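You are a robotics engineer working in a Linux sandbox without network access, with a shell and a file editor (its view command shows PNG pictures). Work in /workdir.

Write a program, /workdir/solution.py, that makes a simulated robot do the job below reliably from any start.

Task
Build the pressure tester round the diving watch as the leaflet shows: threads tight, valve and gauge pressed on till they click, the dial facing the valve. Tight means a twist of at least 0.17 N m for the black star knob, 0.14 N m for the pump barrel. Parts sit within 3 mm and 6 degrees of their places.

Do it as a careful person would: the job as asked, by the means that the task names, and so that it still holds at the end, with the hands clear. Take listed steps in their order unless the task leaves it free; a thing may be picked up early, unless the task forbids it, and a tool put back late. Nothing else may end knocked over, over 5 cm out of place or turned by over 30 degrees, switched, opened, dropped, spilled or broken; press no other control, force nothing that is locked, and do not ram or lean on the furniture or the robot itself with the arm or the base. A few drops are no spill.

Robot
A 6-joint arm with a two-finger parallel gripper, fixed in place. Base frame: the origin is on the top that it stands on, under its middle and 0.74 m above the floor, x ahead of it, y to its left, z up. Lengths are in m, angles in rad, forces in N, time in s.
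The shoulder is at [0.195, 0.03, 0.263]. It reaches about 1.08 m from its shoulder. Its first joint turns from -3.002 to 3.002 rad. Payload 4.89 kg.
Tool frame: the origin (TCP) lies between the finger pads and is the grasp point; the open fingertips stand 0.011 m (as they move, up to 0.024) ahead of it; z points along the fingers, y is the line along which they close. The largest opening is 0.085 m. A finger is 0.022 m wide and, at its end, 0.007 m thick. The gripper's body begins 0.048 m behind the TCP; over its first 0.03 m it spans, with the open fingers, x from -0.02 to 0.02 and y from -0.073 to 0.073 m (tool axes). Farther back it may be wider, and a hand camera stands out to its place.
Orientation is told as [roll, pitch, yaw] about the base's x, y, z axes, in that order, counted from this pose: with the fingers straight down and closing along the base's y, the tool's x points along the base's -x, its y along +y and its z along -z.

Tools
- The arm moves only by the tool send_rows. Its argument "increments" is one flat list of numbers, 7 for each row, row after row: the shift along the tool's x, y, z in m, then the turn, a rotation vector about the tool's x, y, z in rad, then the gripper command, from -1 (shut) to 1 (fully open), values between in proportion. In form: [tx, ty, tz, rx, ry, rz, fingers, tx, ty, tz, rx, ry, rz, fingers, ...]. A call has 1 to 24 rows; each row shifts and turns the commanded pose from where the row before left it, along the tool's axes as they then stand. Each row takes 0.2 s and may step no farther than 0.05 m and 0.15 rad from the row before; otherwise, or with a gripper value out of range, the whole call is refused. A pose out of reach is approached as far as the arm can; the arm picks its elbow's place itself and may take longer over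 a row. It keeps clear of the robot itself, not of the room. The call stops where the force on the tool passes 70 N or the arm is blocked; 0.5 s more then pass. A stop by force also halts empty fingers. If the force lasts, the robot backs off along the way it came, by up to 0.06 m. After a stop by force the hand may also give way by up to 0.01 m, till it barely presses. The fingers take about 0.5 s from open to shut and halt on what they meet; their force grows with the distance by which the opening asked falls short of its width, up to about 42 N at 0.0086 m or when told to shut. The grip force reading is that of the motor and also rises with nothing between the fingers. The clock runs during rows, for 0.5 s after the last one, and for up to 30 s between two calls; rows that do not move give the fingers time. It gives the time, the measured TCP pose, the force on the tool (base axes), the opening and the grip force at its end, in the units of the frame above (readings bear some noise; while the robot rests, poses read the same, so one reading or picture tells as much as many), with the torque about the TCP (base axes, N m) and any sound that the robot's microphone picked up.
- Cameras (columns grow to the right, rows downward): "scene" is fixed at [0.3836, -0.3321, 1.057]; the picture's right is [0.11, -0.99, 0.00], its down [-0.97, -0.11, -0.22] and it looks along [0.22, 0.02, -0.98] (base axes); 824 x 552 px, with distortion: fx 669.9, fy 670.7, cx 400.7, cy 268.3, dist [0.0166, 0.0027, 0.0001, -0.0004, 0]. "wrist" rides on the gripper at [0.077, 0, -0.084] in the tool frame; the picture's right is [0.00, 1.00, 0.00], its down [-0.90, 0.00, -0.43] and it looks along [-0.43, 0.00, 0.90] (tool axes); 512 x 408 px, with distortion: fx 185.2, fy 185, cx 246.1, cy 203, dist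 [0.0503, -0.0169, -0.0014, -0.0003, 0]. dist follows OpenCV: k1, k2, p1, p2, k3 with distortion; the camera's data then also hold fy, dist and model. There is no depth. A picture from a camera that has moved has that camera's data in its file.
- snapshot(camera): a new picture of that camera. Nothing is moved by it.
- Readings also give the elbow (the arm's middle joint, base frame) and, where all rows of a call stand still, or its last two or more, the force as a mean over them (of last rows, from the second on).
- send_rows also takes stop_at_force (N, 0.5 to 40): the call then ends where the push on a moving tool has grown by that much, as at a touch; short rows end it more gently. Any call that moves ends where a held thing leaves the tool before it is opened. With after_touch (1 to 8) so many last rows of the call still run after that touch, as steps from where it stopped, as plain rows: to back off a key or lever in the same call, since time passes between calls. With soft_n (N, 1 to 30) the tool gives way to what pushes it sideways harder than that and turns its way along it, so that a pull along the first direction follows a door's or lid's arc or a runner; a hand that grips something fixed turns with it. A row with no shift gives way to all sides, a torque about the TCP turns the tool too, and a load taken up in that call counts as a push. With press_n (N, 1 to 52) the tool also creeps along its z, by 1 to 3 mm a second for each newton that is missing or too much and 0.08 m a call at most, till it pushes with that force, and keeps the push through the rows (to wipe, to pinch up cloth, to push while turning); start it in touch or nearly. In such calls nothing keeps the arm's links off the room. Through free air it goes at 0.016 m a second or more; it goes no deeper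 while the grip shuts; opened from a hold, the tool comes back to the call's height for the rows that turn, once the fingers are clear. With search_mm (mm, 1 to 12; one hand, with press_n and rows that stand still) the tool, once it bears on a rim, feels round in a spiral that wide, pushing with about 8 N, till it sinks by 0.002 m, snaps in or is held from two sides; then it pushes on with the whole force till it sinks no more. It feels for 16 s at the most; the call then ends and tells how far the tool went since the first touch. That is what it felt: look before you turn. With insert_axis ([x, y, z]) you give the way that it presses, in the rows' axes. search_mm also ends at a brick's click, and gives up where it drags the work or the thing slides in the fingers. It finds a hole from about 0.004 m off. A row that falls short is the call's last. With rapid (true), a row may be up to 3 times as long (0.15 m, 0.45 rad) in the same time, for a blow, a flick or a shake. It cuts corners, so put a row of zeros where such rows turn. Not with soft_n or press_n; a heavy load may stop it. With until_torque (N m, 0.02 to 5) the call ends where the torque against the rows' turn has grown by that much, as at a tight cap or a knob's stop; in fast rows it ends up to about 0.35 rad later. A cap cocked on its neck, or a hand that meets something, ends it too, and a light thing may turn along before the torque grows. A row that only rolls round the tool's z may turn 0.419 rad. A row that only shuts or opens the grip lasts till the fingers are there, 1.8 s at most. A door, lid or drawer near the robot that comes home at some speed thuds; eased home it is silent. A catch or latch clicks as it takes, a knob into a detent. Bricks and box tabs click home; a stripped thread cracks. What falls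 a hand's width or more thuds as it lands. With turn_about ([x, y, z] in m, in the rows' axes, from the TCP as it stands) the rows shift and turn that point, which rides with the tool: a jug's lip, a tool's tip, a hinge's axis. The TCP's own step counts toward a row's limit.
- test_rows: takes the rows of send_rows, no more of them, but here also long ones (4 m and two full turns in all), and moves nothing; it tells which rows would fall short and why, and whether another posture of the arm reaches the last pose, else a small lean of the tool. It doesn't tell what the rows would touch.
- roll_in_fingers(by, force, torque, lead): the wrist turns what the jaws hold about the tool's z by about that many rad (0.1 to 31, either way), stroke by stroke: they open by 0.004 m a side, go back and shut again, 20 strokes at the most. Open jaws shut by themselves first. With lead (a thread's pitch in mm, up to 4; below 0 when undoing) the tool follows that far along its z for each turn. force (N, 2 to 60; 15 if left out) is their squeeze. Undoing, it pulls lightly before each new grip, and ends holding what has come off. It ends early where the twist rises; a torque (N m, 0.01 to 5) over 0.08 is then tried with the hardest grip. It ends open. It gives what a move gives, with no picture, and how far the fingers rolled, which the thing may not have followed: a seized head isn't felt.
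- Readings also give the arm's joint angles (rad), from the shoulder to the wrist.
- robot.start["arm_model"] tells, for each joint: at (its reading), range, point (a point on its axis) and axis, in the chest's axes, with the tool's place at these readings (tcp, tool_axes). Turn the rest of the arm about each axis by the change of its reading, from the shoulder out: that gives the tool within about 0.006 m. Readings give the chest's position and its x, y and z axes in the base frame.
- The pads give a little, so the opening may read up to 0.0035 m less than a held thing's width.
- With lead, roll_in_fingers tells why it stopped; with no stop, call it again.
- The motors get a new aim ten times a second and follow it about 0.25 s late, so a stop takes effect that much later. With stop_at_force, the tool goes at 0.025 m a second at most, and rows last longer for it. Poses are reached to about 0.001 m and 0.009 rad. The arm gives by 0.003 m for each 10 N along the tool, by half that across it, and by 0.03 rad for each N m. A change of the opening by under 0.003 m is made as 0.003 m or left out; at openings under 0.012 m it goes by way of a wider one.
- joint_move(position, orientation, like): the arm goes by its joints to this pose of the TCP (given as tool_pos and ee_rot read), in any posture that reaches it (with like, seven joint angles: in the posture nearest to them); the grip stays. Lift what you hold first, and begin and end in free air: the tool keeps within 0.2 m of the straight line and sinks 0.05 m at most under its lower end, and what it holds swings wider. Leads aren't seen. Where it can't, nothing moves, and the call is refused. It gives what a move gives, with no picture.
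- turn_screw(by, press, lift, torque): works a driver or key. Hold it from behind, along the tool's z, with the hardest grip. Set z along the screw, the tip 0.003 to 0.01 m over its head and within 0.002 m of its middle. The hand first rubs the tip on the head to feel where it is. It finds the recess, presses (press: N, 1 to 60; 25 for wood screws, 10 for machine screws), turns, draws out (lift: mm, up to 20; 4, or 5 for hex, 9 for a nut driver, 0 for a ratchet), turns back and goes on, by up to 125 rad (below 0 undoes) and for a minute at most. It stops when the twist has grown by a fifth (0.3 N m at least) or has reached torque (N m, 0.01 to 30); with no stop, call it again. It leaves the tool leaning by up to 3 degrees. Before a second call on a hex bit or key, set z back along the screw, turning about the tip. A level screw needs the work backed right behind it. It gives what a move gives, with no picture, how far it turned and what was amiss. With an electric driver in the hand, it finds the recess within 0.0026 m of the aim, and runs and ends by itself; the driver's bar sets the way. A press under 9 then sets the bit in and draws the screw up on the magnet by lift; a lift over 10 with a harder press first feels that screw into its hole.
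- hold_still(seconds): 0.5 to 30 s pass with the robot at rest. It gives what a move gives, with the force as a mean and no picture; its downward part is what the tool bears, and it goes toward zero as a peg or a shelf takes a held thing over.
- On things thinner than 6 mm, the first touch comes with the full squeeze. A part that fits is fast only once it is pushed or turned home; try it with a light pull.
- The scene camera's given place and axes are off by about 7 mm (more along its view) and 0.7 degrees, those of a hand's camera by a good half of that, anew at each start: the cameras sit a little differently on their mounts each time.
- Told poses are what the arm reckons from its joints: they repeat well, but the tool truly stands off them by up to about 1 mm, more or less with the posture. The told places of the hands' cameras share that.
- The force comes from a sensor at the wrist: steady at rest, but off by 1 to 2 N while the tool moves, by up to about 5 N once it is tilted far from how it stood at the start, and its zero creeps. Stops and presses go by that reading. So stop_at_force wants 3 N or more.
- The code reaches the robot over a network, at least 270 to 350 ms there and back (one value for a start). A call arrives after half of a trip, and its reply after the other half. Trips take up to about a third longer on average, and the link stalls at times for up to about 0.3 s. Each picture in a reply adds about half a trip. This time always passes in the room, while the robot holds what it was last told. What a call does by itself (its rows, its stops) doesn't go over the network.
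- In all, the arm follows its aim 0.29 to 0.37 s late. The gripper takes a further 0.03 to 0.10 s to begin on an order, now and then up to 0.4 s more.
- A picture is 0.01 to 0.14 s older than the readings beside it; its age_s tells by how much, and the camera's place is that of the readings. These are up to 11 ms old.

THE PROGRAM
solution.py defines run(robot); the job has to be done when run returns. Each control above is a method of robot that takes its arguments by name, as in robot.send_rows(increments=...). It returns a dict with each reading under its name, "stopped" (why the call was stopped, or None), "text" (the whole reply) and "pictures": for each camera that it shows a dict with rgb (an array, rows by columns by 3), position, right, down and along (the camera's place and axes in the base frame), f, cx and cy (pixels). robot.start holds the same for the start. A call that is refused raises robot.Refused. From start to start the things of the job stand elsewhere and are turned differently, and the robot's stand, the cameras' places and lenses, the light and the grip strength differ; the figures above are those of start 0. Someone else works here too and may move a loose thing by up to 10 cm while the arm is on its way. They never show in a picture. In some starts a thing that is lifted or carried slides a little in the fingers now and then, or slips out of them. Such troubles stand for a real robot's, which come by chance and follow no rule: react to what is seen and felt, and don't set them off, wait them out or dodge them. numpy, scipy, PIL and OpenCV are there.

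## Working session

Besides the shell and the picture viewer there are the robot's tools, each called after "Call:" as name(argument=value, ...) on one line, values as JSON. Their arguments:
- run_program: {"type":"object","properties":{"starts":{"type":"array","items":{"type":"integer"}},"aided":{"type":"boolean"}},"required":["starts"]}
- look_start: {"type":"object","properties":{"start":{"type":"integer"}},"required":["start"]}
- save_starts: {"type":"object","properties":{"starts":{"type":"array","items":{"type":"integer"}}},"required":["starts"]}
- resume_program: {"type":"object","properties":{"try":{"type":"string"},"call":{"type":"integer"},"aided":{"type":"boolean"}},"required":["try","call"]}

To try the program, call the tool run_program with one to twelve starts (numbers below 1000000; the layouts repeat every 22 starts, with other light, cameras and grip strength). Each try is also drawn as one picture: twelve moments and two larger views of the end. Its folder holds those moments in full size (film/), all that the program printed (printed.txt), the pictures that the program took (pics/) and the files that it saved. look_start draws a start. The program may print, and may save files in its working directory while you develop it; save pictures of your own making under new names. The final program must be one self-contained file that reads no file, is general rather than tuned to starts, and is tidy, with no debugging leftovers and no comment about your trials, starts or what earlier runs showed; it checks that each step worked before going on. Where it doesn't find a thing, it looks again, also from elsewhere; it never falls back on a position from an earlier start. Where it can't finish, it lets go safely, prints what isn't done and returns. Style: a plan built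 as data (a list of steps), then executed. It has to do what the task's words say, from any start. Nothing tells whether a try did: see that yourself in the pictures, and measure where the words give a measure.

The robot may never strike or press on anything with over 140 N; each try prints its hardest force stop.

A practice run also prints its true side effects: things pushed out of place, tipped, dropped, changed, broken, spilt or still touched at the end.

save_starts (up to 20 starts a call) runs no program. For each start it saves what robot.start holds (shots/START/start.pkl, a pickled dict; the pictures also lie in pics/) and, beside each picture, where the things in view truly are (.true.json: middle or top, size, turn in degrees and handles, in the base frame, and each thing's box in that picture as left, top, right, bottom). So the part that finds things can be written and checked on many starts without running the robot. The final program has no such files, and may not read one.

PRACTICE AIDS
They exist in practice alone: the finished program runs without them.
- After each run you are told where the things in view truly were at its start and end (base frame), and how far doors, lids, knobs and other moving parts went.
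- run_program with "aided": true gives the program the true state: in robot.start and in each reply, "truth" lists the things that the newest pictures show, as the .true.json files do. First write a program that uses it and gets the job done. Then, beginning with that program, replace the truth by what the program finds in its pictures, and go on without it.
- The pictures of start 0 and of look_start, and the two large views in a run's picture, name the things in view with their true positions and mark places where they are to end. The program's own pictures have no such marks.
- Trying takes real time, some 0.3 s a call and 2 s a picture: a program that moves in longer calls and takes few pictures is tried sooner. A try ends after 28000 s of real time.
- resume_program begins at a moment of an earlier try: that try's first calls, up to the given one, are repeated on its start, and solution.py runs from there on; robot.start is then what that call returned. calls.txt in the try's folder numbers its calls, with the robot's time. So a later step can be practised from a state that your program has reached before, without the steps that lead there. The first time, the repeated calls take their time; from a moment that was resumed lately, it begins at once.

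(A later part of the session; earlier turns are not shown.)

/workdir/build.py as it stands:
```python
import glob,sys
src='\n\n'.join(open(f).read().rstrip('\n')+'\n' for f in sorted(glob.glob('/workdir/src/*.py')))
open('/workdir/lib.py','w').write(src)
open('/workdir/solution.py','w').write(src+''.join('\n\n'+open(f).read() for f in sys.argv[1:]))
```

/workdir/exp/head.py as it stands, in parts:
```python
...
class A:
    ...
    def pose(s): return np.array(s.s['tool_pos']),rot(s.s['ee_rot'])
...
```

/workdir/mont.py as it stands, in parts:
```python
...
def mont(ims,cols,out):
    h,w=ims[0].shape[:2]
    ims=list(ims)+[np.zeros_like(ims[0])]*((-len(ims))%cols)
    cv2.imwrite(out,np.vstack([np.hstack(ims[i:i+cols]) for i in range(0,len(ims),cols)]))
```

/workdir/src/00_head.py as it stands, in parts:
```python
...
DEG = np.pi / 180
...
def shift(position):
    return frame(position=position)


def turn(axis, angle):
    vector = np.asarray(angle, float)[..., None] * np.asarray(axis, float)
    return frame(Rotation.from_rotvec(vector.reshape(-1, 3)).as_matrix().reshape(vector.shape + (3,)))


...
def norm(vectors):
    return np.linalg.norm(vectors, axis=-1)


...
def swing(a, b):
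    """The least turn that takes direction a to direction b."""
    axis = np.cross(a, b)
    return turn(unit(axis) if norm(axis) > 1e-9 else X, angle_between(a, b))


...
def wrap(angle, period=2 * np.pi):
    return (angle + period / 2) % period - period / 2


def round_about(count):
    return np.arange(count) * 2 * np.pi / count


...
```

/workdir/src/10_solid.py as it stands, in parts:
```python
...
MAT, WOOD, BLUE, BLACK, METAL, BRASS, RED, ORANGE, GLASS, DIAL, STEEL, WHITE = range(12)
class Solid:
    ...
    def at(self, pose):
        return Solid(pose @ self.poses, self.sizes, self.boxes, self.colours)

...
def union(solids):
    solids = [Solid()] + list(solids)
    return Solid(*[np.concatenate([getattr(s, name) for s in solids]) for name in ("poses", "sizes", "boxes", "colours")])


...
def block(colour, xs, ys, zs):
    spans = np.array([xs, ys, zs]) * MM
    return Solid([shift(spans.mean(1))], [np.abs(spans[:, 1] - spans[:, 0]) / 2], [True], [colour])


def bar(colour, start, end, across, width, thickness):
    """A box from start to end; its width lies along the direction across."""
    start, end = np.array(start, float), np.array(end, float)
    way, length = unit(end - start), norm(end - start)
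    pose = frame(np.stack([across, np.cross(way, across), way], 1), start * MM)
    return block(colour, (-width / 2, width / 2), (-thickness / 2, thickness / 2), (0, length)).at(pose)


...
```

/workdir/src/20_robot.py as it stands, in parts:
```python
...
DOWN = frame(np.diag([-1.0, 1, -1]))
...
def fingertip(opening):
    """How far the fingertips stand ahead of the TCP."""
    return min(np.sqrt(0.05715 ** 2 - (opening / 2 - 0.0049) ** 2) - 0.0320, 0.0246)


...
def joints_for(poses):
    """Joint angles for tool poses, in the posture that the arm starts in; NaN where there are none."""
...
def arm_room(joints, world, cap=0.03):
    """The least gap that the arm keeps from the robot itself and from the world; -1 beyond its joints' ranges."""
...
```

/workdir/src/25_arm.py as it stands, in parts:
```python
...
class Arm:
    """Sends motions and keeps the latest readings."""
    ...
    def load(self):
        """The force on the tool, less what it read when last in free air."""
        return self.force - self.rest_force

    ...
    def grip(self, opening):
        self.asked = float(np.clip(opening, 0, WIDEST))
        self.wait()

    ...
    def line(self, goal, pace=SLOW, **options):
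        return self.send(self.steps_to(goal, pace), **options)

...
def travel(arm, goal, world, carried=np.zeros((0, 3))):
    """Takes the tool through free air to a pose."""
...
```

```bash
cd /workdir && cat src/20_robot.py src/25_arm.py exp/collect.py
```

```text
# ---------------------------------------------------------------- the robot's shape

WIDEST = 0.085
SHOULDER = np.array([0.06, 0, 0.263])
UPPER_ARM, FOREARM, SIDESTEP, WRIST, HAND = 0.425, 0.392, 0.134, 0.1, 0.242
JOINT_LOW = np.array([-2.967, -1.658, 0.035, -1.152, 0.25, -3.054])
JOINT_HIGH = np.array([2.967, 1.955, 2.862, 4.765, 2.89, 3.054])
DOWN = frame(np.diag([-1.0, 1, -1]))
ROBOT_PLATE = block(BLACK, (-130, 150), (-210, 130), (58, 102))
ROBOT_BODY = ROBOT_PLATE + tube(BLACK, 30, 0, 1500, x=-89, y=-171)
ROBOT_COLUMN = tube(BLACK, 84, 60, 310, x=60)
CAMERA_HOUSING = (bar(BLACK, (88.5, 0, -114), (77, 0, -90), Y, 38, 28)
                  + bar(BLACK, (36, 0, -126), (74, 0, -108), Y, 20, 14))


def fingertip(opening):
    """How far the fingertips stand ahead of the TCP."""
    return min(np.sqrt(0.05715 ** 2 - (opening / 2 - 0.0049) ** 2) - 0.0320, 0.0246)


@lru_cache(None)
def gripper_shape(opening_mm):
    half, tip = opening_mm / 2, fingertip(opening_mm * MM) / MM
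    knee = (0, np.interp(opening_mm, (0, 60, 85), (57, 66, 67.5)), np.interp(opening_mm, (0, 60, 85), (-64, -82, -89)))
    ankle = (0, half + 26, tip - 50)
    finger = union([block(BLACK, (-11, 11), (half, half + 7), (tip - 37.5, tip)),
                    block(BLACK, (-8, 8), (half + 7, half + 14), (tip - 42, tip - 6)),
                    block(BLACK, (-13.5, 13.5), (half + 1, half + 34), (tip - 56, tip - 41)),
                    bar(BLACK, (0, 12.7, -80), (0, half + 7.5, tip - 43), X, 38, 14),
                    bar(BLACK, ankle, knee, X, 27, 17),
                    bar(BLACK, (0, 30, -84), np.add(knee, (0, 7, 0)), X, 25, 20)])
    return union([copies(finger, (0, np.pi)), block(BLACK, (-15, 15), (-44, 44), (-106, -68)),
                  block(BLACK, (-15, 15), (-28, 28), (-68, -49)), tube(BLACK, 38.5, -200, -106),
                  block(BLACK, (-56, -31), (-17, 17), (-123, -86))])


def gripper(opening):
    return gripper_shape(int(round(np.clip(opening, 0, WIDEST) / MM)))


@lru_cache(None)
def hand_shape_points(opening_mm, fine):
    solid = gripper_shape(opening_mm) + CAMERA_HOUSING
    points = np.concatenate([solid[[0, 1, 6, 7]].skin(3 * MM), solid.skin(6 * MM)]) if fine else solid.skin(24 * MM)
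    return points[np.unique(np.round(points / (2 * MM)), axis=0, return_index=True)[1]]


def hand_points(opening, fine=False):
    return hand_shape_points(int(round(np.clip(opening, 0, WIDEST) / MM)), fine)


def links(joints):
    """The tool's poses, and the arm's corners from the shoulder to the wrist, for rows of joint angles."""
    pan, lift, bend, pitch, yaw, roll = np.atleast_2d(joints).T[..., None]
    out = np.cos(pan) * X + np.sin(pan) * Y
    side = np.cross(Z, out)
    elbow = SHOULDER + UPPER_ARM * (np.sin(lift) * out + np.cos(lift) * Z)
    first = elbow + FOREARM * (np.sin(lift + bend) * out + np.cos(lift + bend) * Z)
    droop = lift + bend - pitch
    ahead = np.cos(droop) * out - np.sin(droop) * Z
    second = first + SIDESTEP * side
    third = second + WRIST * ahead
    z = np.cos(yaw) * side - np.sin(yaw) * np.cross(ahead, side)
    x = -ahead * np.cos(roll) - np.cross(z, ahead) * np.sin(roll)
    corners = (SHOULDER + 0.135 * side, elbow + 0.135 * side, elbow + 0.019 * side, first + 0.019 * side, first, second, third)
    return frame(np.stack([x, np.cross(z, x), z], -1), third + HAND * z), corners


def joints_for(poses):
    """Joint angles for tool poses, in the posture that the arm starts in; NaN where there are none."""
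    poses = poses.reshape(-1, 4, 4)
    x, z = poses[:, :3, 0], poses[:, :3, 2]
    wrist = poses[:, :3, 3] - HAND * z - SHOULDER
    with np.errstate(invalid="ignore"):
        pan = np.arctan2(wrist[:, 1], wrist[:, 0]) - np.arcsin(SIDESTEP / np.hypot(wrist[:, 0], wrist[:, 1]))
        out = np.cos(pan)[:, None] * X + np.sin(pan)[:, None] * Y
        yaw = np.arccos((z * np.cross(Z, out)).sum(1))
        droop = np.arctan2(-(z * out).sum(1), -z[:, 2])
        ahead = np.cos(droop)[:, None] * out - np.sin(droop)[:, None] * Z
        far, high = (wrist * out).sum(1) - WRIST * np.cos(droop), wrist[:, 2] + WRIST * np.sin(droop)
        bend = np.arccos((far ** 2 + high ** 2 - UPPER_ARM ** 2 - FOREARM ** 2) / (2 * UPPER_ARM * FOREARM))
        lift = np.arctan2(far, high) - np.arctan2(FOREARM * np.sin(bend), UPPER_ARM + FOREARM * np.cos(bend))
        pitch = wrap(lift + bend - droop - 1.8) + 1.8
        roll = np.arctan2(-(np.cross(z, ahead) * x).sum(1), -(ahead * x).sum(1))
    return np.stack([pan, lift, bend, pitch, yaw, roll], 1)


ARM_LINKS = ((0, 1, 8, 0.080), (2, 3, 12, 0.070), (4, 5, 4, 0.066), (5, 6, 3, 0.057))
HAND_BALLS = np.array([(0, s * 68, z, 24) for s in (1, -1) for z in (-89, -65, -42)]
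                      + [(0, s * 47, z, 15) for s in (1, -1) for z in (-20, 5)]
                      + [(83, 0, -102, 24), (-43, 0, -104, 26)] + [(0, 0, z, 45) for z in (-85, -130, -180, -230)]) * MM


def arm_balls(corners):
    """Balls that cover the arm's links: their middles and their radii."""
    middles = [corners[a] + (corners[b] - corners[a]) * share for a, b, count, _ in ARM_LINKS
               for share in np.linspace(0, 1, count)]
    return np.stack(middles, 1), np.concatenate([[radius] * count for _, _, count, radius in ARM_LINKS])


def off_line(points, start, end):
    line, offset = (end - start)[:, None], points - start[:, None]
    return norm(offset - np.clip((offset * line).sum(-1) / (line * line).sum(-1), 0, 1)[..., None] * line)


def arm_room(joints, world, cap=0.03):
    """The least gap that the arm keeps from the robot itself and from the world; -1 beyond its joints' ranges."""
    room = np.full(len(joints), -1.0)
    slack = np.minimum(joints - JOINT_LOW, JOINT_HIGH - joints)
    valid = np.all(slack > 0.03, 1) & (joints[:, 2] > 0.2)
    if valid.any():
        poses, corners = links(joints[valid])
        arm, arm_radii = arm_balls(corners)
        balls = np.concatenate([arm, apply(poses, HAND_BALLS[:, :3])], 1)
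        radii = np.concatenate([arm_radii, HAND_BALLS[:, 3]])
        outer, hand = slice(20, None), slice(len(arm_radii), None)
        gaps = [ROBOT_BODY.distance(balls, 0.12) - radii,
                ROBOT_COLUMN.distance(balls[:, 10:], 0.12) - radii[10:],
                off_line(balls[:, outer], corners[0], corners[1]) - 0.074 - radii[outer],
                off_line(balls[:, hand], corners[2], corners[3]) - 0.052 - radii[hand],
                world.distance(arm[:, 7:], 0.12) - arm_radii[7:] - 0.005]
        room[valid] = np.minimum(np.concatenate(gaps, 1).min(1), cap)
    return room


def room_for(points, poses, world, cap):
    """The least gap between points that ride on the tool and the world, for each of the tool's poses."""
    poses = poses.reshape(-1, 4, 4)
    batch = max(1, 150000 // len(points))
    gaps = [world.distance(apply(poses[i:i + batch], points), cap).min(1) for i in range(0, len(poses), batch)]
    return np.concatenate(gaps) if gaps else np.zeros(0)
# ---------------------------------------------------------------- moving the arm

GIVE = np.array([0.00015, 0.00015, 0.0003])
FAST, CARRY, SLOW = 0.045, 0.03, 0.008
NEUTRAL_JOINTS = np.array([[pan, lift, bend, lift + bend, np.pi / 2, 0] for pan in np.arange(-1.7, 1.7, 0.45)
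                           for lift, bend in ((0.15, 1.7), (0.45, 1.35))])


class Lost(Trouble):
    """The held part has left the fingers."""


class Arm:
    """Sends motions and keeps the latest readings."""

    def __init__(self, robot):
        self.robot = robot
        self.asked = WIDEST
        self.rest_force = np.zeros(3)
        self.note(robot.start)

    def note(self, reply):
        self.reply = reply
        self.pose = frame(Rotation.from_euler("xyz", reply["ee_rot"]).as_matrix(), reply["tool_pos"]) @ DOWN
        self.joints = np.delete(reply["joint angles"], 2)
        self.opening = reply["opening"]
        self.grip_force = reply["gripper_force"]
        self.force = np.array(reply.get("mean force", reply["wrist_force"]))
        return reply

    @property
    def load(self):
        """The force on the tool, less what it read when last in free air."""
        return self.force - self.rest_force

    @property
    def aim(self):
        """The commanded pose, which lies beyond the measured one by what the arm gives under load."""
        if norm(self.load) < 3:
            return self.pose
        return self.pose @ shift(-GIVE * (self.pose[:3, :3].T @ self.load))

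    def tare(self):
        self.rest_force = self.force

    def rows(self, steps):
        fingers = np.full((len(steps), 1), np.clip(2 * self.asked / WIDEST - 1, -1, 1))
        return np.hstack([steps, fingers]).ravel().tolist()

    def send(self, steps, **options):
        """Runs rows, and says whether a force or twist stopped them."""
        for first in range(0, len(steps), 24):
            reply = self.note(self.robot.send_rows(increments=self.rows(steps[first:first + 24]), **options))
            if reply["stopped"] and "left the tool" in reply["stopped"]:
                raise Lost("the part slipped out of the fingers")
            if reply["stopped"]:
                return True
            if any(key.startswith("out of reach") for key in reply):
                raise Trouble("a pose was out of reach")
        return False

    def wait(self, rows=1, **options):
        return self.send(np.zeros((rows, 6)), **options)

    def grip(self, opening):
        self.asked = float(np.clip(opening, 0, WIDEST))
        self.wait()

    def steps_to(self, goal, pace):
        start = self.aim
        size = max(norm(goal[:3, 3] - start[:3, 3]) / pace, norm(to_step(inverse(start) @ goal)[3:]) / min(0.14, 8 * pace))
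        poses = along(start, goal, int(size) + 2)
        return to_step(inverse(poses[:-1]) @ poses[1:])

    def line(self, goal, pace=SLOW, **options):
        return self.send(self.steps_to(goal, pace), **options)

    def settle(self, goal, within=0.25 * MM):
        """Takes out what is left between the measured pose and the goal."""
        for _ in range(3):
            error = to_step(inverse(self.pose) @ goal)
            if norm(error[:3]) < within and norm(error[3:]) < 12 * within:
                return
            self.send(np.vstack([self.steps_to(goal, SLOW), np.zeros(6)]))

    def accepts(self, poses):
        """Whether the robot itself finds this way within reach."""
        poses = np.concatenate([self.pose[None], poses])
        poses = poses[np.unique(np.linspace(0, len(poses) - 1, 25).round().astype(int))]
        try:
            reply = self.robot.test_rows(increments=self.rows(to_step(inverse(poses[:-1]) @ poses[1:])))
        except self.robot.Refused:
            return False
        return "would fall short" not in reply

    def follow(self, poses, pace):
        """Runs through closely spaced poses, easing in and out."""
        poses = np.concatenate([self.aim[None], poses])
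        steps = to_step(inverse(poses[:-1]) @ poses[1:])
        length = np.concatenate([[0], np.cumsum(np.maximum(norm(steps[:, :3]) / pace, norm(steps[:, 3:]) / (3 * pace)) + 1e-6)])
        strides = np.ones(int(length[-1]) + 3)
        strides[[0, -2, -1]] = 0.5, 0.6, 0.2
        marks = np.interp(np.cumsum(strides) / strides.sum() * length[-1], length, np.arange(len(poses)))
        index = np.minimum(marks.astype(int), len(steps) - 1)
        stops = np.concatenate([poses[:1], poses[index] @ from_step(steps[index] * (marks - index)[:, None])])
        if self.send(to_step(inverse(stops[:-1]) @ stops[1:])):
            raise Trouble("the arm met something on its way")


def joint_way(start, end):
    return np.linspace(start, end, int(np.abs((end - start) * (1.6, 1.6, 1.2, 0.8, 0.8, 0.35)).max() / 0.04) + 2)


def find_way(start, goal, points, world, barred=()):
    """Joint angles along a clear way for the arm and for points that ride on the tool, or None."""
    ends = np.stack([start, goal])
    poses = links(ends)[0]
    lifts = [shift(Z * height) @ poses for height in (0.04, 0.09, 0.15, 0.22)]
    backs = [poses @ shift(-Z * depth) for depth in (0.05, 0.12)]
    neutral = np.concatenate([NEUTRAL_JOINTS + np.eye(6)[5] * roll for roll in ends[:, 5]])
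    nodes = np.concatenate([joints_for(np.concatenate(lifts + backs)), neutral])
    nodes = np.concatenate([ends, nodes[arm_room(nodes, world) > 0.008]])
    wanted, spare = 0.025, 0.008
    end_room, end_arm_room = room_for(points, poses, world, wanted), arm_room(ends, world, spare)

    def is_clear(a, b):
        way = joint_way(nodes[a], nodes[b])
        tool = links(way)[0]
        off_end = norm(tool[:, None, :3, 3] - poses[:, :3, 3])
        if np.any(arm_room(way, world) < np.minimum(spare, (end_arm_room - 0.004 + 0.05 * off_end).min(1))):
            return False
        need = np.minimum(wanted, (end_room - 0.002 + 0.1 * off_end).min(1))
        return np.all(room_for(points, tool, world, 2 * wanted) >= need)

    cost = norm((nodes[:, None] - nodes) * (1.5, 1.5, 1, 0.5, 0.5, 0.3)) + 0.15
    queue, done = [(0, 0, (0,))], set()
    while queue:
        _, spent, route = heapq.heappop(queue)
        node = route[-1]
        if node in done or route[-2:] in barred or (len(route) > 1 and not is_clear(*route[-2:])):
            continue
        if node == 1:
            return route, np.concatenate([joint_way(nodes[a], nodes[b])[1:] for a, b in zip(route, route[1:])])
        done.add(node)
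        for other in set(range(len(nodes))) - done:
            total = spent + cost[node, other]
            heapq.heappush(queue, (total + (other != 1) * cost[other, 1], total, route + (other,)))
    return None


def travel(arm, goal, world, carried=np.zeros((0, 3))):
    """Takes the tool through free air to a pose."""
    points = np.concatenate([hand_points(arm.opening), carried])
    target, barred = joints_for(goal)[0], set()
    for _ in range(4):
        way = None if np.isnan(target).any() else find_way(joints_for(arm.pose)[0], target, points, world, barred)
        if way is None:
            break
        route, joints = way
        poses = links(joints)[0]
        if arm_room(joints, Solid()).min() > 0.02 or arm.accepts(poses):
            arm.follow(poses, CARRY if len(carried) else FAST)
            arm.tare()
            return
        barred.add(route[-2:] if len(barred) % 2 == 0 else route[:2])
    raise Trouble("no clear way for the arm")
import pickle
def run(robot):
    arm=Arm(robot); log=[]
    T={t['name']:t for t in robot.start['truth']}
    def snap(tag,cam='wrist'):
        r=robot.snapshot(camera=cam); log.append(dict(tag=tag,cam=cam,pic=r['pictures'][cam],pose=arm.pose,opening=arm.opening,truth=r['truth']))
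    c=np.array(T['tester base']['centre'])*[1,1,0]
    a=np.arctan2(c[1],c[0])/DEG
    th=(-90 if a<-45 else -45 if a<0 else 0 if a<40 else 45)*DEG
    B=shift(c)@turn(Z,th)
    world=block(WOOD,(-2000,2000),(-2000,2000),(-50,0))+union([block(WOOD,(-600,600),(-300,300),(0,110)),block(WOOD,(-100,100),(-100,100),(0,135)),bar(WHITE,(0,240,0),(0,380,270),X,500,20),block(WHITE,(-2000,2000),(450,500),(0,1500))]).at(B)
    def view(tag,p,yaw,tilt):
        cands=np.array([B@shift(np.array(p)+[du,dv,dz])@turn(Z,yaw+np.pi/2+dy)@turn(Y,tilt)@DOWN for du in (0,0.05,0.1,0.15) for dv in (0,0.05,0.1) for dz in (0,0.05) for dy in (0,0.25,-0.25)])
        cost=np.array([du+dv+dz+abs(dy)*0.1 for du in (0,0.05,0.1,0.15) for dv in (0,0.05,0.1) for dz in (0,0.05) for dy in (0,0.25,-0.25)])
        ok=(arm_room(joints_for(cands),world)>0.012)&(room_for(hand_points(0.085),cands,world,0.03)>0.015)
        for i in np.argsort(cost):
            if ok[i]:
                try: travel(arm,cands[i],world); snap(tag); return
                except Trouble as e: print(tag,e); return
    try:
        for yaw,tilt in ((0,0),(-90,0),(-180,0),(90,0),(45,-25),(-45,25)):
            view('base',(0,0,0.17),yaw*DEG,tilt*DEG)
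        for v,us in ((-0.08,(-0.36,-0.18,0,0.18,0.36)),(0.14,(0.36,0.18,0,-0.18,-0.36))):
            for u in us: view('survey',(u,v,0.2),0,0)
        snap('end','scene')
    finally: pickle.dump(dict(log=log,start=robot.start,B=B),open('data.pkl','wb'))
```

View /workdir/shots/0/pics/000_scene.png

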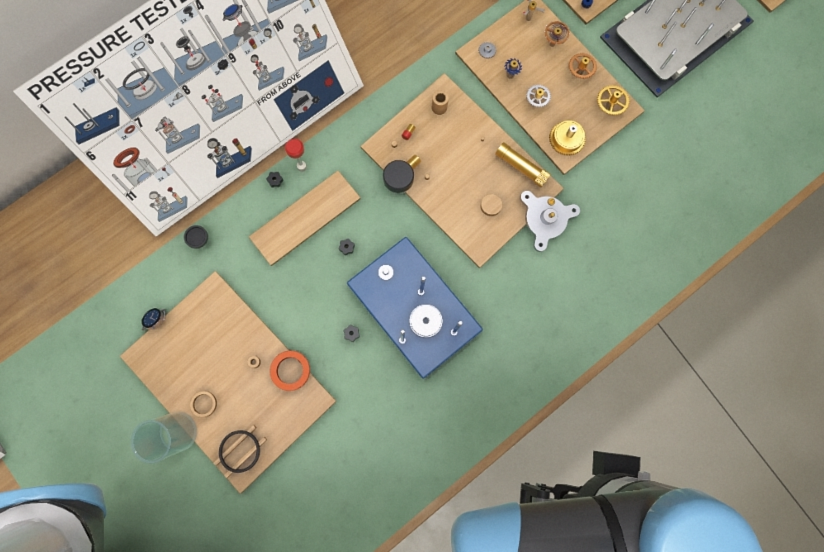

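```bash
cd /workdir && ls shots/0 shots/0/pics v runs/005_start12 runs/005_start12/pics; python3 -c "
import pickle
d=pickle.load(open('runs/009_start0/data.pkl','rb'))
for t in d['start']['truth']: print(t)
print(d['log'][0]['pic'].keys())
print({k:v for k,v in d['log'][0]['pic'].items() if k!='rgb'})
print(d['start'].keys())
"
```

```text
runs/005_start12:
calls.txt
film
film.png
pics
printed.txt
solution.py

runs/005_start12/pics:
000_scene.json
000_scene.png
000_wrist.json
000_wrist.png
005_wrist.json
005_wrist.png
010_wrist.json
010_wrist.png
015_wrist.json
015_wrist.png
020_wrist.json
020_wrist.png
025_wrist.json
025_wrist.png
030_wrist.json
030_wrist.png
035_wrist.json
035_wrist.png
040_wrist.json
040_wrist.png
045_wrist.json
045_wrist.png
050_wrist.json
050_wrist.png
055_wrist.json
055_wrist.png
060_wrist.json
060_wrist.png
065_wrist.json
065_wrist.png
070_wrist.json
070_wrist.png
075_wrist.json
075_wrist.png
080_wrist.json
080_wrist.png

shots/0:
pics
start.pkl

shots/0/pics:
000_scene.json
000_scene.png
000_scene.true.json
000_wrist.json
000_wrist.png
000_wrist.true.json

v:
a.png
m0.png
m12.png
m18.png
m6.png
{'name': 'tester base', 'centre': [0.546, -0.339, 0.067], 'size': [0.19, 0.12, 0.133], 'yaw': 45.0, 'tilt': 0, 'foot_top_z': [0.0, 0.133]}
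{'name': 'black seal ring', 'centre': [0.303, -0.106, 0.019], 'size': [0.061, 0.059, 0.005], 'yaw': -40.0, 'tilt': 0, 'foot_top_z': [0.016, 0.021]}
{'name': 'watch stand', 'centre': [0.613, 0.009, 0.02], 'size': [0.037, 0.037, 0.039], 'yaw': 136.0, 'tilt': 0, 'foot_top_z': [0.0, 0.039]}
{'name': 'diving watch', 'centre': [0.48, 0.058, 0.013], 'size': [0.041, 0.037, 0.013], 'yaw': 119.0, 'tilt': 29, 'foot_top_z': [-0.005, 0.031]}
{'name': 'clear cylinder', 'centre': [0.314, -0.003, 0.045], 'size': [0.06, 0.058, 0.08], 'yaw': -163.0, 'tilt': 12, 'foot_top_z': [-0.002, 0.093]}
{'name': 'orange lip seal', 'centre': [0.427, -0.162, 0.014], 'size': [0.061, 0.059, 0.012], 'yaw': 136.0, 'tilt': 0, 'foot_top_z': [0.008, 0.02]}
{'name': 'chamber lid', 'centre': [0.702, -0.534, 0.021], 'size': [0.1, 0.09, 0.034], 'yaw': 82.0, 'tilt': 9, 'foot_top_z': [-0.006, 0.049]}
{'name': 'pump plunger', 'centre': [0.757, -0.131, 0.045], 'size': [0.028, 0.028, 0.09], 'yaw': -133.0, 'tilt': 0, 'foot_top_z': [0.0, 0.09]}
{'name': 'black star knob', 'centre': [0.728, -0.092, 0.008], 'size': [0.025, 0.025, 0.016], 'yaw': 130.0, 'tilt': 0, 'foot_top_z': [0.0, 0.016]}
{'name': 'black star knob', 'centre': [0.63, -0.222, 0.008], 'size': [0.025, 0.025, 0.016], 'yaw': -35.0, 'tilt': 0, 'foot_top_z': [0.0, 0.016]}
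{'name': 'black star knob', 'centre': [0.494, -0.247, 0.008], 'size': [0.025, 0.025, 0.016], 'yaw': -135.0, 'tilt': 0, 'foot_top_z': [0.0, 0.016]}
{'name': 'pressure gauge', 'centre': [0.761, -0.296, 0.018], 'size': [0.05, 0.02, 0.069], 'yaw': -129.0, 'tilt': 90, 'foot_top_z': [0.008, 0.028]}
{'name': 'red bleed valve', 'centre': [0.833, -0.298, 0.015], 'size': [0.014, 0.014, 0.025], 'yaw': 51.0, 'tilt': 87, 'foot_top_z': [0.006, 0.024]}
{'name': 'pump barrel', 'centre': [0.795, -0.487, 0.021], 'size': [0.026, 0.025, 0.092], 'yaw': -31.0, 'tilt': 90, 'foot_top_z': [0.008, 0.033]}
dict_keys(['position', 'right', 'down', 'along', 'f', 'cx', 'cy', 'fy', 'dist', 'model', 'age_s', 'rgb'])
{'position': array([ 0.4903, -0.3925,  0.2555]), 'right': array([-0.7059,  0.7083, -0.0035]), 'down': array([0.6387, 0.6387, 0.4292]), 'along': array([ 0.3062,  0.3007, -0.9032]), 'f': 185.2, 'cx': 246.1, 'cy': 203.0, 'fy': 185.0, 'dist': array([ 0.0503, -0.0169, -0.0014, -0.0003,  0.    ]), 'model': 'radial', 'age_s': 0.044}
dict_keys(['stopped', 'text', 'clock', 'tool_pos', 'ee_rot', 'wrist_force', 'torque', 'opening', 'gripper_force', 'joint angles', 'elbow', 'chest position', 'chest axes', 'truth', 'pictures', 'arm_model'])
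```

```bash
cd /workdir && cat mont.py && python3 -c "
import pickle
for s in range(22):
    d=pickle.load(open(f'shots/{s}/start.pkl','rb'))
    import json
    T=json.load(open(f'shots/{s}/pics/000_scene.true.json'))
    if isinstance(T,dict): T=T.get('things',T)
    print(s,' '.join(f\"{t['name'].split()[-1][:4]}:{t['tilt']}\" for t in T if t['tilt'] not in (0,) and not (t['name'].split()[-1] in ('gauge','valve','barrel') and 85<=t['tilt']<=95)), len(T))
"
```

```text
import cv2,numpy as np,glob,sys
def mont(ims,cols,out):
    h,w=ims[0].shape[:2]
    ims=list(ims)+[np.zeros_like(ims[0])]*((-len(ims))%cols)
    cv2.imwrite(out,np.vstack([np.hstack(ims[i:i+cols]) for i in range(0,len(ims),cols)]))
0 watc:29 cyli:12 lid:9 14
1 cyli:16 16
2 watc:9 cyli:8 lid:13 knob:59 knob:44 15
3 cyli:14 14
4 stan:69 16
5 watc:19 lid:8 valv:53 16
6 watc:10 lid:7 gaug:84 16
7 watc:23 lid:10 16
8 watc:18 lid:9 knob:48 knob:90 14
9 lid:8 valv:63 15
10 knob:90 barr:84 16
11 lid:7 barr:96 16
12 barr:84 16
13 watc:12 cyli:9 plun:91 14
14 lid:12 16
15 watc:23 lid:7 14
16 barr:84 16
17 lid:7 gaug:79 15
18 lid:7 16
19 watc:6 16
20  16
21 lid:9 16
```

```bash
cd /workdir && python3 -c "
import cv2,glob,numpy as np
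from mont import mont
fs=sorted(glob.glob('runs/005_start12/pics/*wrist.png'))[1:]
ims=[cv2.resize(cv2.imread(f)[100:300,146:346],(400,400),interpolation=cv2.INTER_CUBIC) for f in fs]
mont(ims,4,'v/a.png')
"; cat runs/005_start12/solution.py | tail -30
```

```text
        for i in range(n):
            Ri=Ra@Rot.from_rotvec(rv*i/n).as_matrix()
            rows.append(list(Ri.T@(p-p0)/n)+list(rv/n)+[s.g])
        for i in range(0,n,24):
            t=time.time()
            s.s=s.r.send_rows(increments=[float(x) for r in rows[i:i+24] for x in r],**k)
        p1,R1=s.pose()
        if s.s['stopped']: print('go err',np.round((p1-p)*1000,1),np.round(Rot.from_matrix(R.T@R1).as_rotvec(),3),s.s['stopped'],s.s['clock'],list(s.s.get('pictures',{})),s.s['joint angles'])
    def cam(s,c,target,down):
        a=unit(target-c); d=unit(down-a*(down@a)); r=np.cross(d,a)
        Rc=np.stack([r,d,a],1); R=Rc@CA.T; R=Rot.from_matrix(R).as_matrix()
        s.go(c-R@CP,R)


def run(robot):
    a=A(robot)
    T=robot.start['truth']
    done=set()
    for t in T:
        if 'board' in t['name'] or 'leaflet' in t['name'] or t['name'] in done: continue
        done.add(t['name'])
        c=np.array(t['centre']); top=t['foot_top_z'][1]
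        if t['name']=='tester base': c[2]=0.03
        for yaw in ((0,1.57,-1.57) if t['name'] in ('tester base','chamber lid') else (0,)):
            R=rot([0,0,yaw])
            p=np.array([c[0],c[1],max(top+0.025,0.045)])
            a.go(np.array([*a.pose()[0][:2],0.2]),a.pose()[1])
            a.go(np.array([*p[:2],0.2]),R)
            a.go(p,R)
            robot.snapshot(camera='wrist'); print(t['name'])
```

View /workdir/v/a.png

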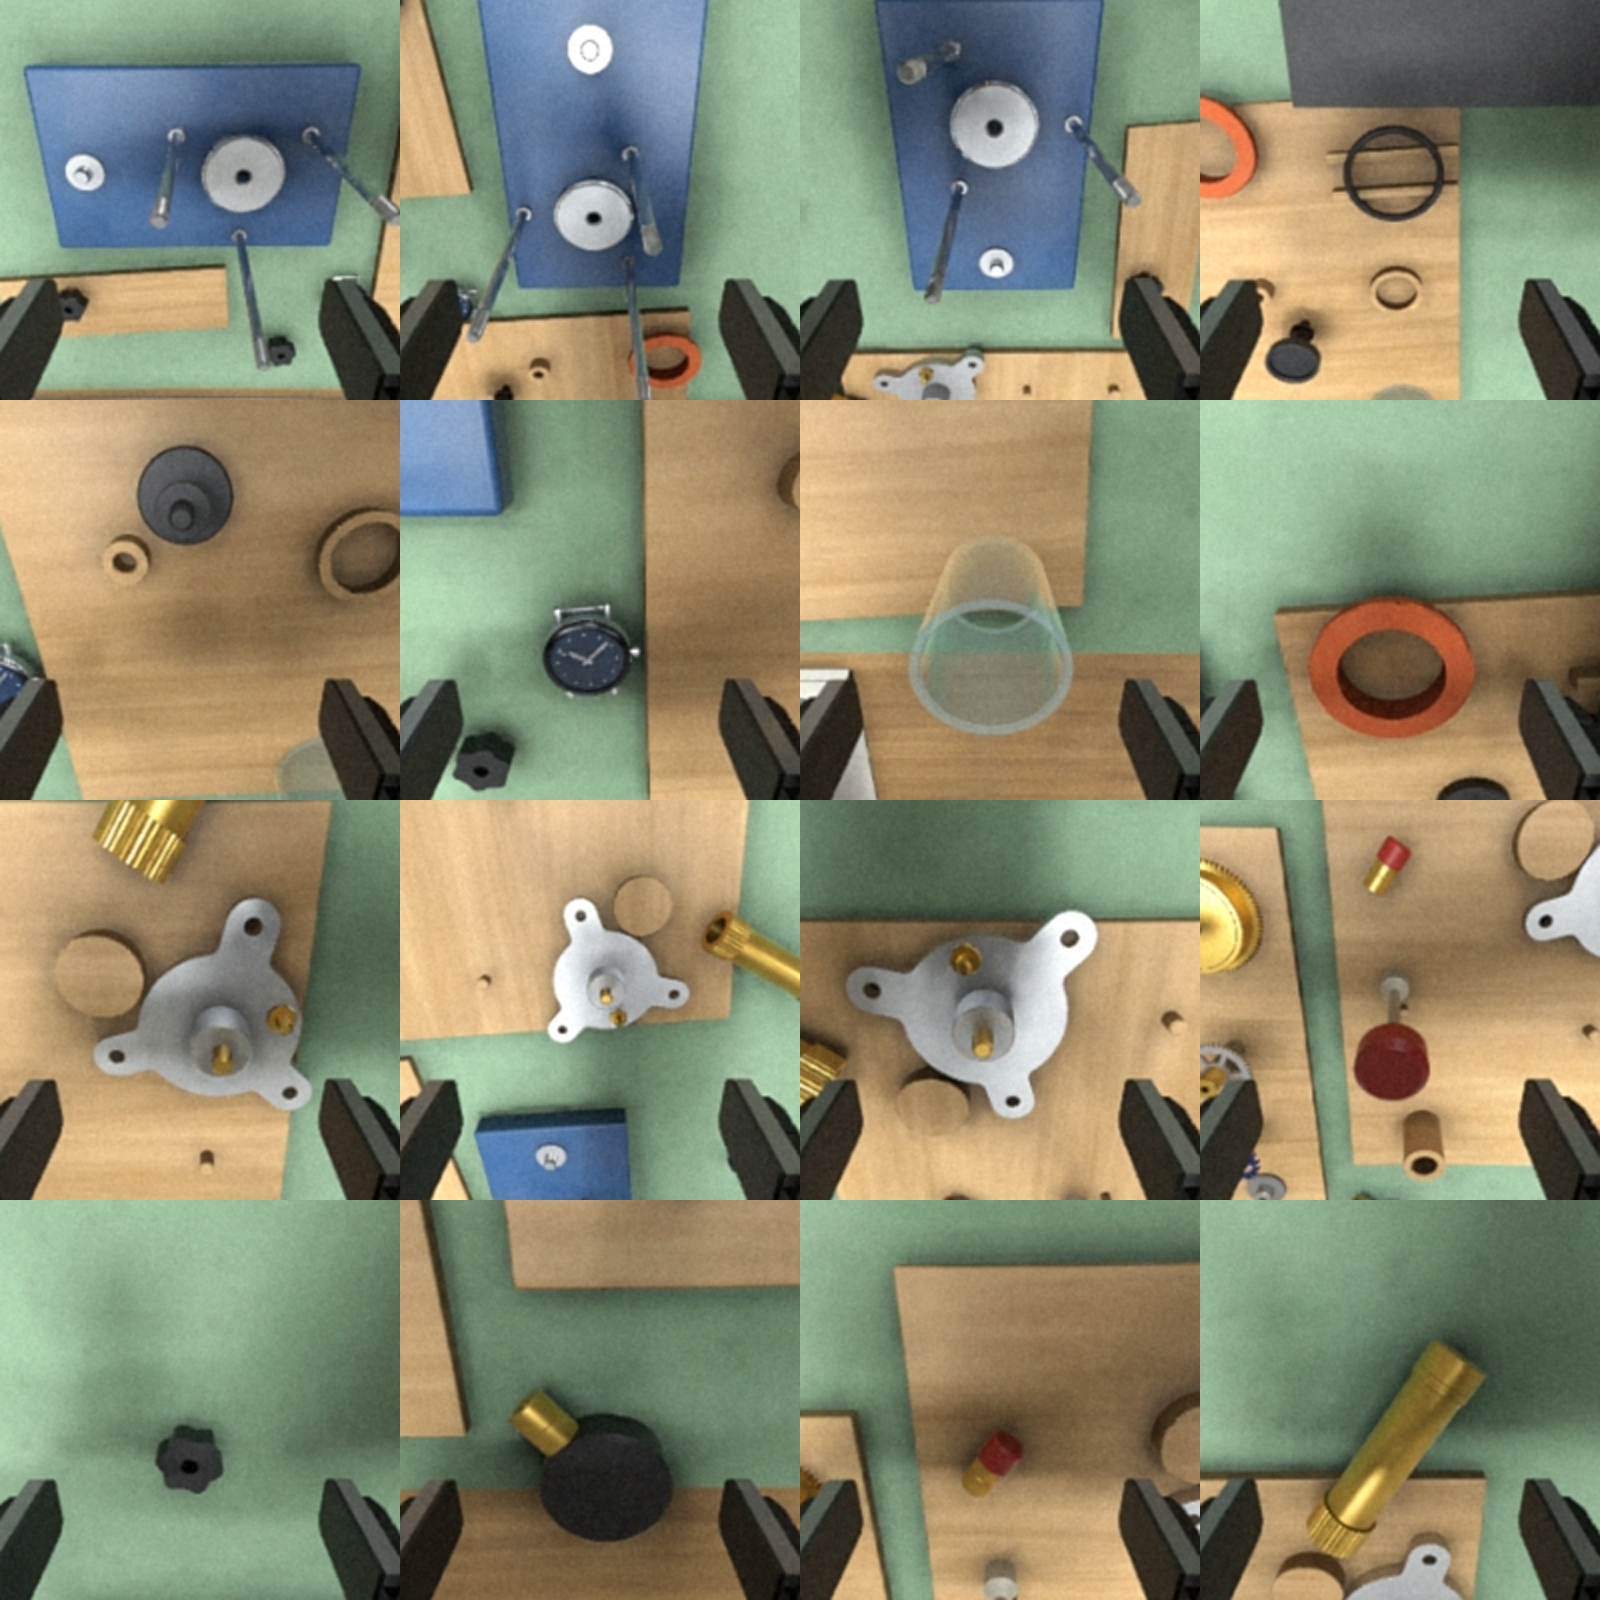

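```bash
cd /workdir && python3 -c "
import pickle,json,numpy as np
for s in (12,20,16,34,38,1,3,14,18,11):
    d=pickle.load(open(f'shots/{s}/start.pkl','rb'))
    p=d['pictures']['scene']
    print(s,p['position'].round(2),p['along'].round(2),p['f'])
for s in (16,):
    T=json.load(open(f'shots/{s}/pics/000_scene.true.json'))
    if isinstance(T,dict): T=T.get('things',T)
    for t in T: print({k:v for k,v in t.items() if k in('name','centre','yaw','tilt')})
"
```

```text
12 [-0.08 -0.47  1.05] [ 0.32 -0.01 -0.95] 748.8
20 [ 0.02 -1.09  0.76] [ 0.2   0.73 -0.65] 727.3
16 [ 0.33 -0.49  1.03] [ 0.24  0.28 -0.93] 748.8
34 [ 0.06 -0.47  1.09] [ 0.18 -0.02 -0.98] 748.8
38 [ 0.42 -0.44  1.06] [ 0.13  0.21 -0.97] 748.8
1 [ 0.07 -0.75  1.05] [ 0.13  0.13 -0.98] 564.8
3 [-0.19 -0.73  1.04] [ 0.42  0.19 -0.89] 748.8
14 [ 0.03 -1.15  0.75] [ 0.27  0.68 -0.68] 748.8
18 [-0.04 -0.39  1.  ] [ 0.27 -0.17 -0.95] 595.6
11 [ 0.01 -0.39  1.06] [ 0.28 -0.08 -0.96] 709.6
{'name': 'tester base', 'centre': [0.578, -0.244, 0.067], 'yaw': -46.0, 'tilt': 0}
{'name': 'black seal ring', 'centre': [0.361, -0.064, 0.019], 'yaw': -45.0, 'tilt': 0}
{'name': 'watch stand', 'centre': [0.534, -0.074, 0.028], 'yaw': 56.0, 'tilt': 0}
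{'name': 'diving watch', 'centre': [0.398, 0.078, 0.007], 'yaw': 3.0, 'tilt': 0}
{'name': 'clear cylinder', 'centre': [0.387, -0.291, 0.04], 'yaw': 107.0, 'tilt': 0}
{'name': 'orange lip seal', 'centre': [0.479, -0.134, 0.014], 'yaw': -139.0, 'tilt': 0}
{'name': 'chamber lid', 'centre': [0.81, -0.432, 0.025], 'yaw': 71.0, 'tilt': 0}
{'name': 'pump plunger', 'centre': [0.843, -0.248, 0.053], 'yaw': -147.0, 'tilt': 0}
{'name': 'black star knob', 'centre': [0.474, -0.342, 0.008], 'yaw': -4.0, 'tilt': 0}
{'name': 'black star knob', 'centre': [0.759, -0.137, 0.008], 'yaw': -23.0, 'tilt': 0}
{'name': 'black star knob', 'centre': [0.726, -0.098, 0.008], 'yaw': -165.0, 'tilt': 0}
{'name': 'pressure gauge', 'centre': [0.813, -0.29, 0.018], 'yaw': 148.0, 'tilt': 90}
{'name': 'red bleed valve', 'centre': [0.678, -0.485, 0.007], 'yaw': -99.0, 'tilt': 86}
{'name': 'pump barrel', 'centre': [0.976, -0.294, 0.017], 'yaw': -71.0, 'tilt': 84}
{'name': 'seal board', 'centre': [0.467, -0.036, 0.01], 'yaw': -45.0, 'tilt': 0}
{'name': 'pressure tester leaflet', 'centre': [0.821, 0.0, 0.133], 'yaw': -45.0, 'tilt': 0}
```

View /workdir/shots/16/pics/000_scene.png

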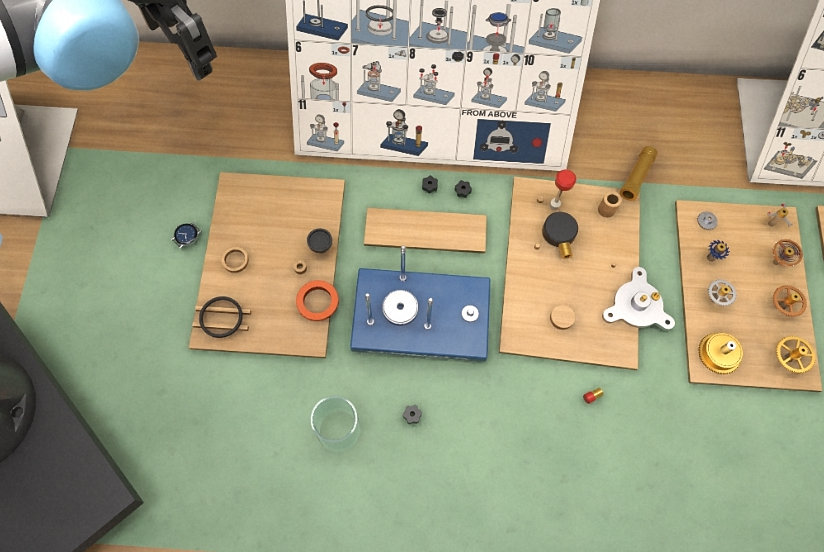

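```bash
cd /workdir && cat > exp/show.py <<'EOF'
import pickle
def run(robot):
    arm=Arm(robot); log=[]
    T={t['name']:t for t in robot.start['truth']}
    sc=robot.start['pictures']['scene']
    def snap(tag,cam='wrist'):
        r=robot.snapshot(camera=cam); log.append(dict(tag=tag,cam=cam,pic=r['pictures'][cam],pose=arm.pose,opening=arm.opening,truth=r['truth']))
    c=np.array(T['tester base']['centre'])*[1,1,0]
    B=shift(c)@turn(Z,-45*DEG)
    world=block(WOOD,(-2000,2000),(-2000,2000),(-50,0))+union([block(WOOD,(-600,600),(-300,300),(0,100)),block(WOOD,(-100,100),(-100,100),(0,135)),bar(WHITE,(0,240,0),(0,380,270),X,500,20),block(WHITE,(-2000,2000),(450,500),(0,1500))]).at(B)
    def show(tag,angles):
        a=np.array(sc['along']); p=np.array(sc['position'])+0.2*a
        for ang in angles:   # angle between tool z and the direction to the camera
            base=swing(Z,-a)
            cands=np.array([shift(p)@base@turn(Z,az)@turn(Y,ang*DEG)@turn(Z,roll) for roll in (np.pi,0) for az in round_about(24)])
            J=joints_for(cands); room=arm_room(J,world)
            cost=np.where(room>0.015,norm(np.nan_to_num(J)-arm.joints)+np.repeat([0,2],24),99)
            i=cost.argmin()
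            if cost[i]==99: print(tag,ang,'none'); continue
            try: travel(arm,cands[i],world,np.zeros((1,3))); snap(tag+str(ang),'scene')
            except Lost: raise
            except Trouble as e: print(tag,ang,e)
    jobs=[('black seal ring',0.060,0.003,0.0,45,(90,30)),('orange lip seal',0.060,0.003,0.004,45,(90,40)),('diving watch',0.036,0.008,0.0025,None,(90,30)),
          ('chamber lid',0.022,0.01,0.022,71-90,(90,45)),('pressure gauge',0.050,0.01,0.010,None,(90,10,50)),('red bleed valve',0.014,0.01,0.003,None,(90,10)),('pump barrel',0.022,0.01,0.009,None,(90,10)),('clear cylinder',0.06,0.005,0.06,0,(90,))]
    try:
      for name,w,sq,ztip,yaw,angles in jobs:
        t=T[name]; p=np.array(t['centre']); y=t['yaw']*DEG
        if name=='diving watch': y=y
        elif name=='pressure gauge': y=y+np.pi/2
        elif yaw is None: y=y
        else: y=yaw*DEG
        if name=='black seal ring': y=-45*DEG+np.pi/2; ztip=0.0165
        if name=='orange lip seal': ztip=0.014
        if name=='chamber lid': y=(71+90)*DEG; p[:2]+=0
        if name=='pressure gauge':
            d=np.array([0.578-0.578,0,0])
        y=wrap(y+45*DEG,np.pi)-45*DEG
        G=shift([p[0],p[1],ztip+fingertip(w)])@turn(Z,y)@DOWN
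        arm.grip(min(w+0.03,0.085))
        try:
            travel(arm,shift(Z*0.13)@G,world); arm.line(shift(Z*0.04)@G,0.03); snap(name+'pre')
            arm.line(G,0.01,stop_at_force=15)
            arm.grip(w-sq); snap(name+'grip'); print(name,round(arm.opening,4),arm.grip_force)
            arm.line(shift(Z*0.14)@G,0.015); snap(name+'held'); print('  up',round(arm.opening,4),arm.grip_force,arm.load.round(1))
            show(name,angles)
            travel(arm,shift(Z*0.14)@G,world,np.zeros((1,3))); arm.line(shift(Z*0.001)@G,0.015,stop_at_force=10); arm.grip(min(w+0.02,0.085)); arm.line(shift(Z*0.14)@G,0.03)
        except Trouble as e:
            print(name,e)
            if arm.pose[2,3]<0.13: arm.line(shift(Z*0.14)@G,0.03)
    finally: pickle.dump(dict(log=log,start=robot.start,B=B),open('data.pkl','wb'))
EOF
python3 build.py exp/show.py; cat shots/16/pics/000_scene.true.json | head -c 600
```

```text
{"time_s": 0.0, "things": [{"name": "tester base", "centre": [0.578, -0.244, 0.067], "size": [0.19, 0.12, 0.133], "yaw": -46.0, "tilt": 0, "foot_top_z": [0.0, 0.133], "box": [350, 245, 491, 362]}, {"name": "black seal ring", "centre": [0.361, -0.064, 0.019], "size": [0.061, 0.059, 0.005], "yaw": -45.0, "tilt": 0, "foot_top_z": [0.016, 0.021], "box": [199, 296, 242, 338]}, {"name": "watch stand", "centre": [0.534, -0.074, 0.028], "size": [0.037, 0.037, 0.039], "yaw": 56.0, "tilt": 0, "foot_top_z": [0.008, 0.047], "box": [307, 228, 332, 253]}, {"name": "diving watch", "centre": [0.398, 0.078, 0.
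```

Call:
run_program(starts=[16], aided=true)

```text
start 16: the program ran to its end; ended at 365 s after 143 calls; force stops 0; side effects: none; picture: runs/010_start16/film.png
truly, at the start (base frame, m): tester base middle [0.578, -0.244, 0.067], turned -46.0 degrees; black seal ring middle [0.361, -0.064, 0.019], turned -45.0 degrees; watch stand middle [0.534, -0.074, 0.028], turned 56.0 degrees; diving watch middle [0.398, 0.078, 0.007], turned 3.0 degrees; clear cylinder middle [0.387, -0.291, 0.04], turned 107.0 degrees; orange lip seal middle [0.479, -0.134, 0.014], turned -139.0 degrees; chamber lid middle [0.81, -0.432, 0.025], turned 71.0 degrees; pump plunger middle [0.843, -0.248, 0.053], turned -147.0 degrees; black star knob middle [0.474, -0.342, 0.008], turned -4.0 degrees; black star knob middle [0.759, -0.137, 0.008], turned -23.0 degrees; black star knob middle [0.726, -0.098, 0.008], turned -165.0 degrees; pressure gauge middle [0.813, -0.29, 0.018], turned 148.0 degrees; red bleed valve middle [0.678, -0.485, 0.007], turned -99.0 degrees; pump barrel middle [0.976, -0.294, 0.017], turned -71.0 degrees; seal board middle [0.467, -0.036, 0.01], turned -45.0 degrees; pressure tester leaflet middle [0.821, 0.0, 0.133], turned -45.0 degrees
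truly, at the end (base frame, m): tester base middle [0.578, -0.244, 0.067], turned -46.0 degrees; black seal ring middle [0.361, -0.061, 0.019], turned -45.0 degrees; watch stand middle [0.53, -0.049, 0.02], turned 31.0 degrees; diving watch middle [0.397, 0.077, 0.007], turned 3.0 degrees; clear cylinder middle [0.386, -0.292, 0.04], turned 107.0 degrees; orange lip seal middle [0.477, -0.13, 0.014], turned -138.0 degrees; chamber lid middle [0.81, -0.432, 0.025], turned 72.0 degrees; pump plunger middle [0.843, -0.248, 0.053], turned -147.0 degrees; black star knob middle [0.474, -0.342, 0.008], turned -4.0 degrees; black star knob middle [0.759, -0.137, 0.008], turned -23.0 degrees; black star knob middle [0.726, -0.098, 0.008], turned -165.0 degrees; pressure gauge middle [0.814, -0.291, 0.018], turned 148.0 degrees; red bleed valve middle [0.679, -0.482, 0.007], turned -86.0 degrees; pump barrel middle [0.977, -0.295, 0.017], turned -71.0 degrees; seal board middle [0.468, -0.033, 0.01], turned -45.0 degrees; knob board middle [0.672, -0.148, 0.004], turned -45.0 degrees
black seal ring 0.0576 0.9
  up 0.0572 0.0 [ 0.1 -0.5 -1. ]
orange lip seal 0.058 1.1
  up 0.0572 0.1 [ 0.4  0.4 -0.4]
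diving watch 0.0368 31.1
  up 0.0368 38.6 [ 0.   0.6 -0.8]
chamber lid 0.024 39.3
  up 0.024 39.2 [-0.3  0.  -0.9]
pressure gauge 0.05 34.8
  up 0.05 34.2 [-0.5  0.2 -0.5]
red bleed valve 0.0252 39.2
  up 0.0252 38.8 [-0.6 -0.5  0.1]
pump barrel no clear way for the arm
clear cylinder 0.0592 21.7
  up 0.0592 21.8 [ 0.  -0.2 -1.2]
```

```bash
cd /workdir && python3 -c "
import cv2,pickle,numpy as np
from mont import mont
d=pickle.load(open('runs/010_start16/data.pkl','rb'))
ims=[]
for l in d['log']:
    T={t['name']:t for t in l['truth']}
    print(l['tag'],l['cam'],[(n[:9],T[n]['centre']) for n in ('watch stand','seal board') if n in T])
    if l['cam']=='scene':
        im=cv2.cvtColor(l['pic']['rgb'],cv2.COLOR_RGB2BGR); cx,cy=int(l['pic']['cx']),int(l['pic']['cy'])
        ims.append(im[cy-200:cy+200,cx-200:cx+200])
mont(ims,4,'v/a.png')
" | head -24
```

```text
black seal ringpre wrist [('watch sta', [0.534, -0.074, 0.028]), ('seal boar', [0.467, -0.036, 0.01])]
black seal ringgrip wrist [('watch sta', [0.534, -0.074, 0.028]), ('seal boar', [0.467, -0.036, 0.01])]
black seal ringheld wrist [('watch sta', [0.534, -0.074, 0.028]), ('seal boar', [0.467, -0.036, 0.01])]
black seal ring90 scene [('watch sta', [0.534, -0.074, 0.028])]
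black seal ring30 scene [('watch sta', [0.534, -0.074, 0.028])]
orange lip sealpre wrist [('watch sta', [0.534, -0.074, 0.028]), ('seal boar', [0.467, -0.036, 0.01])]
orange lip sealgrip wrist [('watch sta', [0.534, -0.074, 0.028]), ('seal boar', [0.467, -0.036, 0.01])]
orange lip sealheld wrist [('watch sta', [0.534, -0.074, 0.028]), ('seal boar', [0.467, -0.036, 0.01])]
orange lip seal90 scene [('watch sta', [0.534, -0.074, 0.028])]
orange lip seal40 scene [('watch sta', [0.534, -0.074, 0.028])]
diving watchpre wrist [('watch sta', [0.534, -0.074, 0.028]), ('seal boar', [0.468, -0.036, 0.01])]
diving watchgrip wrist [('watch sta', [0.533, -0.069, 0.028]), ('seal boar', [0.467, -0.032, 0.01])]
diving watchheld wrist [('watch sta', [0.533, -0.069, 0.028]), ('seal boar', [0.467, -0.032, 0.01])]
diving watch90 scene [('watch sta', [0.533, -0.069, 0.028])]
diving watch30 scene [('watch sta', [0.533, -0.069, 0.028])]
chamber lidpre wrist []
chamber lidgrip wrist []
chamber lidheld wrist []
chamber lid90 scene [('watch sta', [0.53, -0.049, 0.02])]
chamber lid45 scene []
pressure gaugepre wrist []
pressure gaugegrip wrist []
pressure gaugeheld wrist [('watch sta', [0.53, -0.049, 0.02])]
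pressure gauge90 scene [('watch sta', [0.53, -0.049, 0.02])]
```

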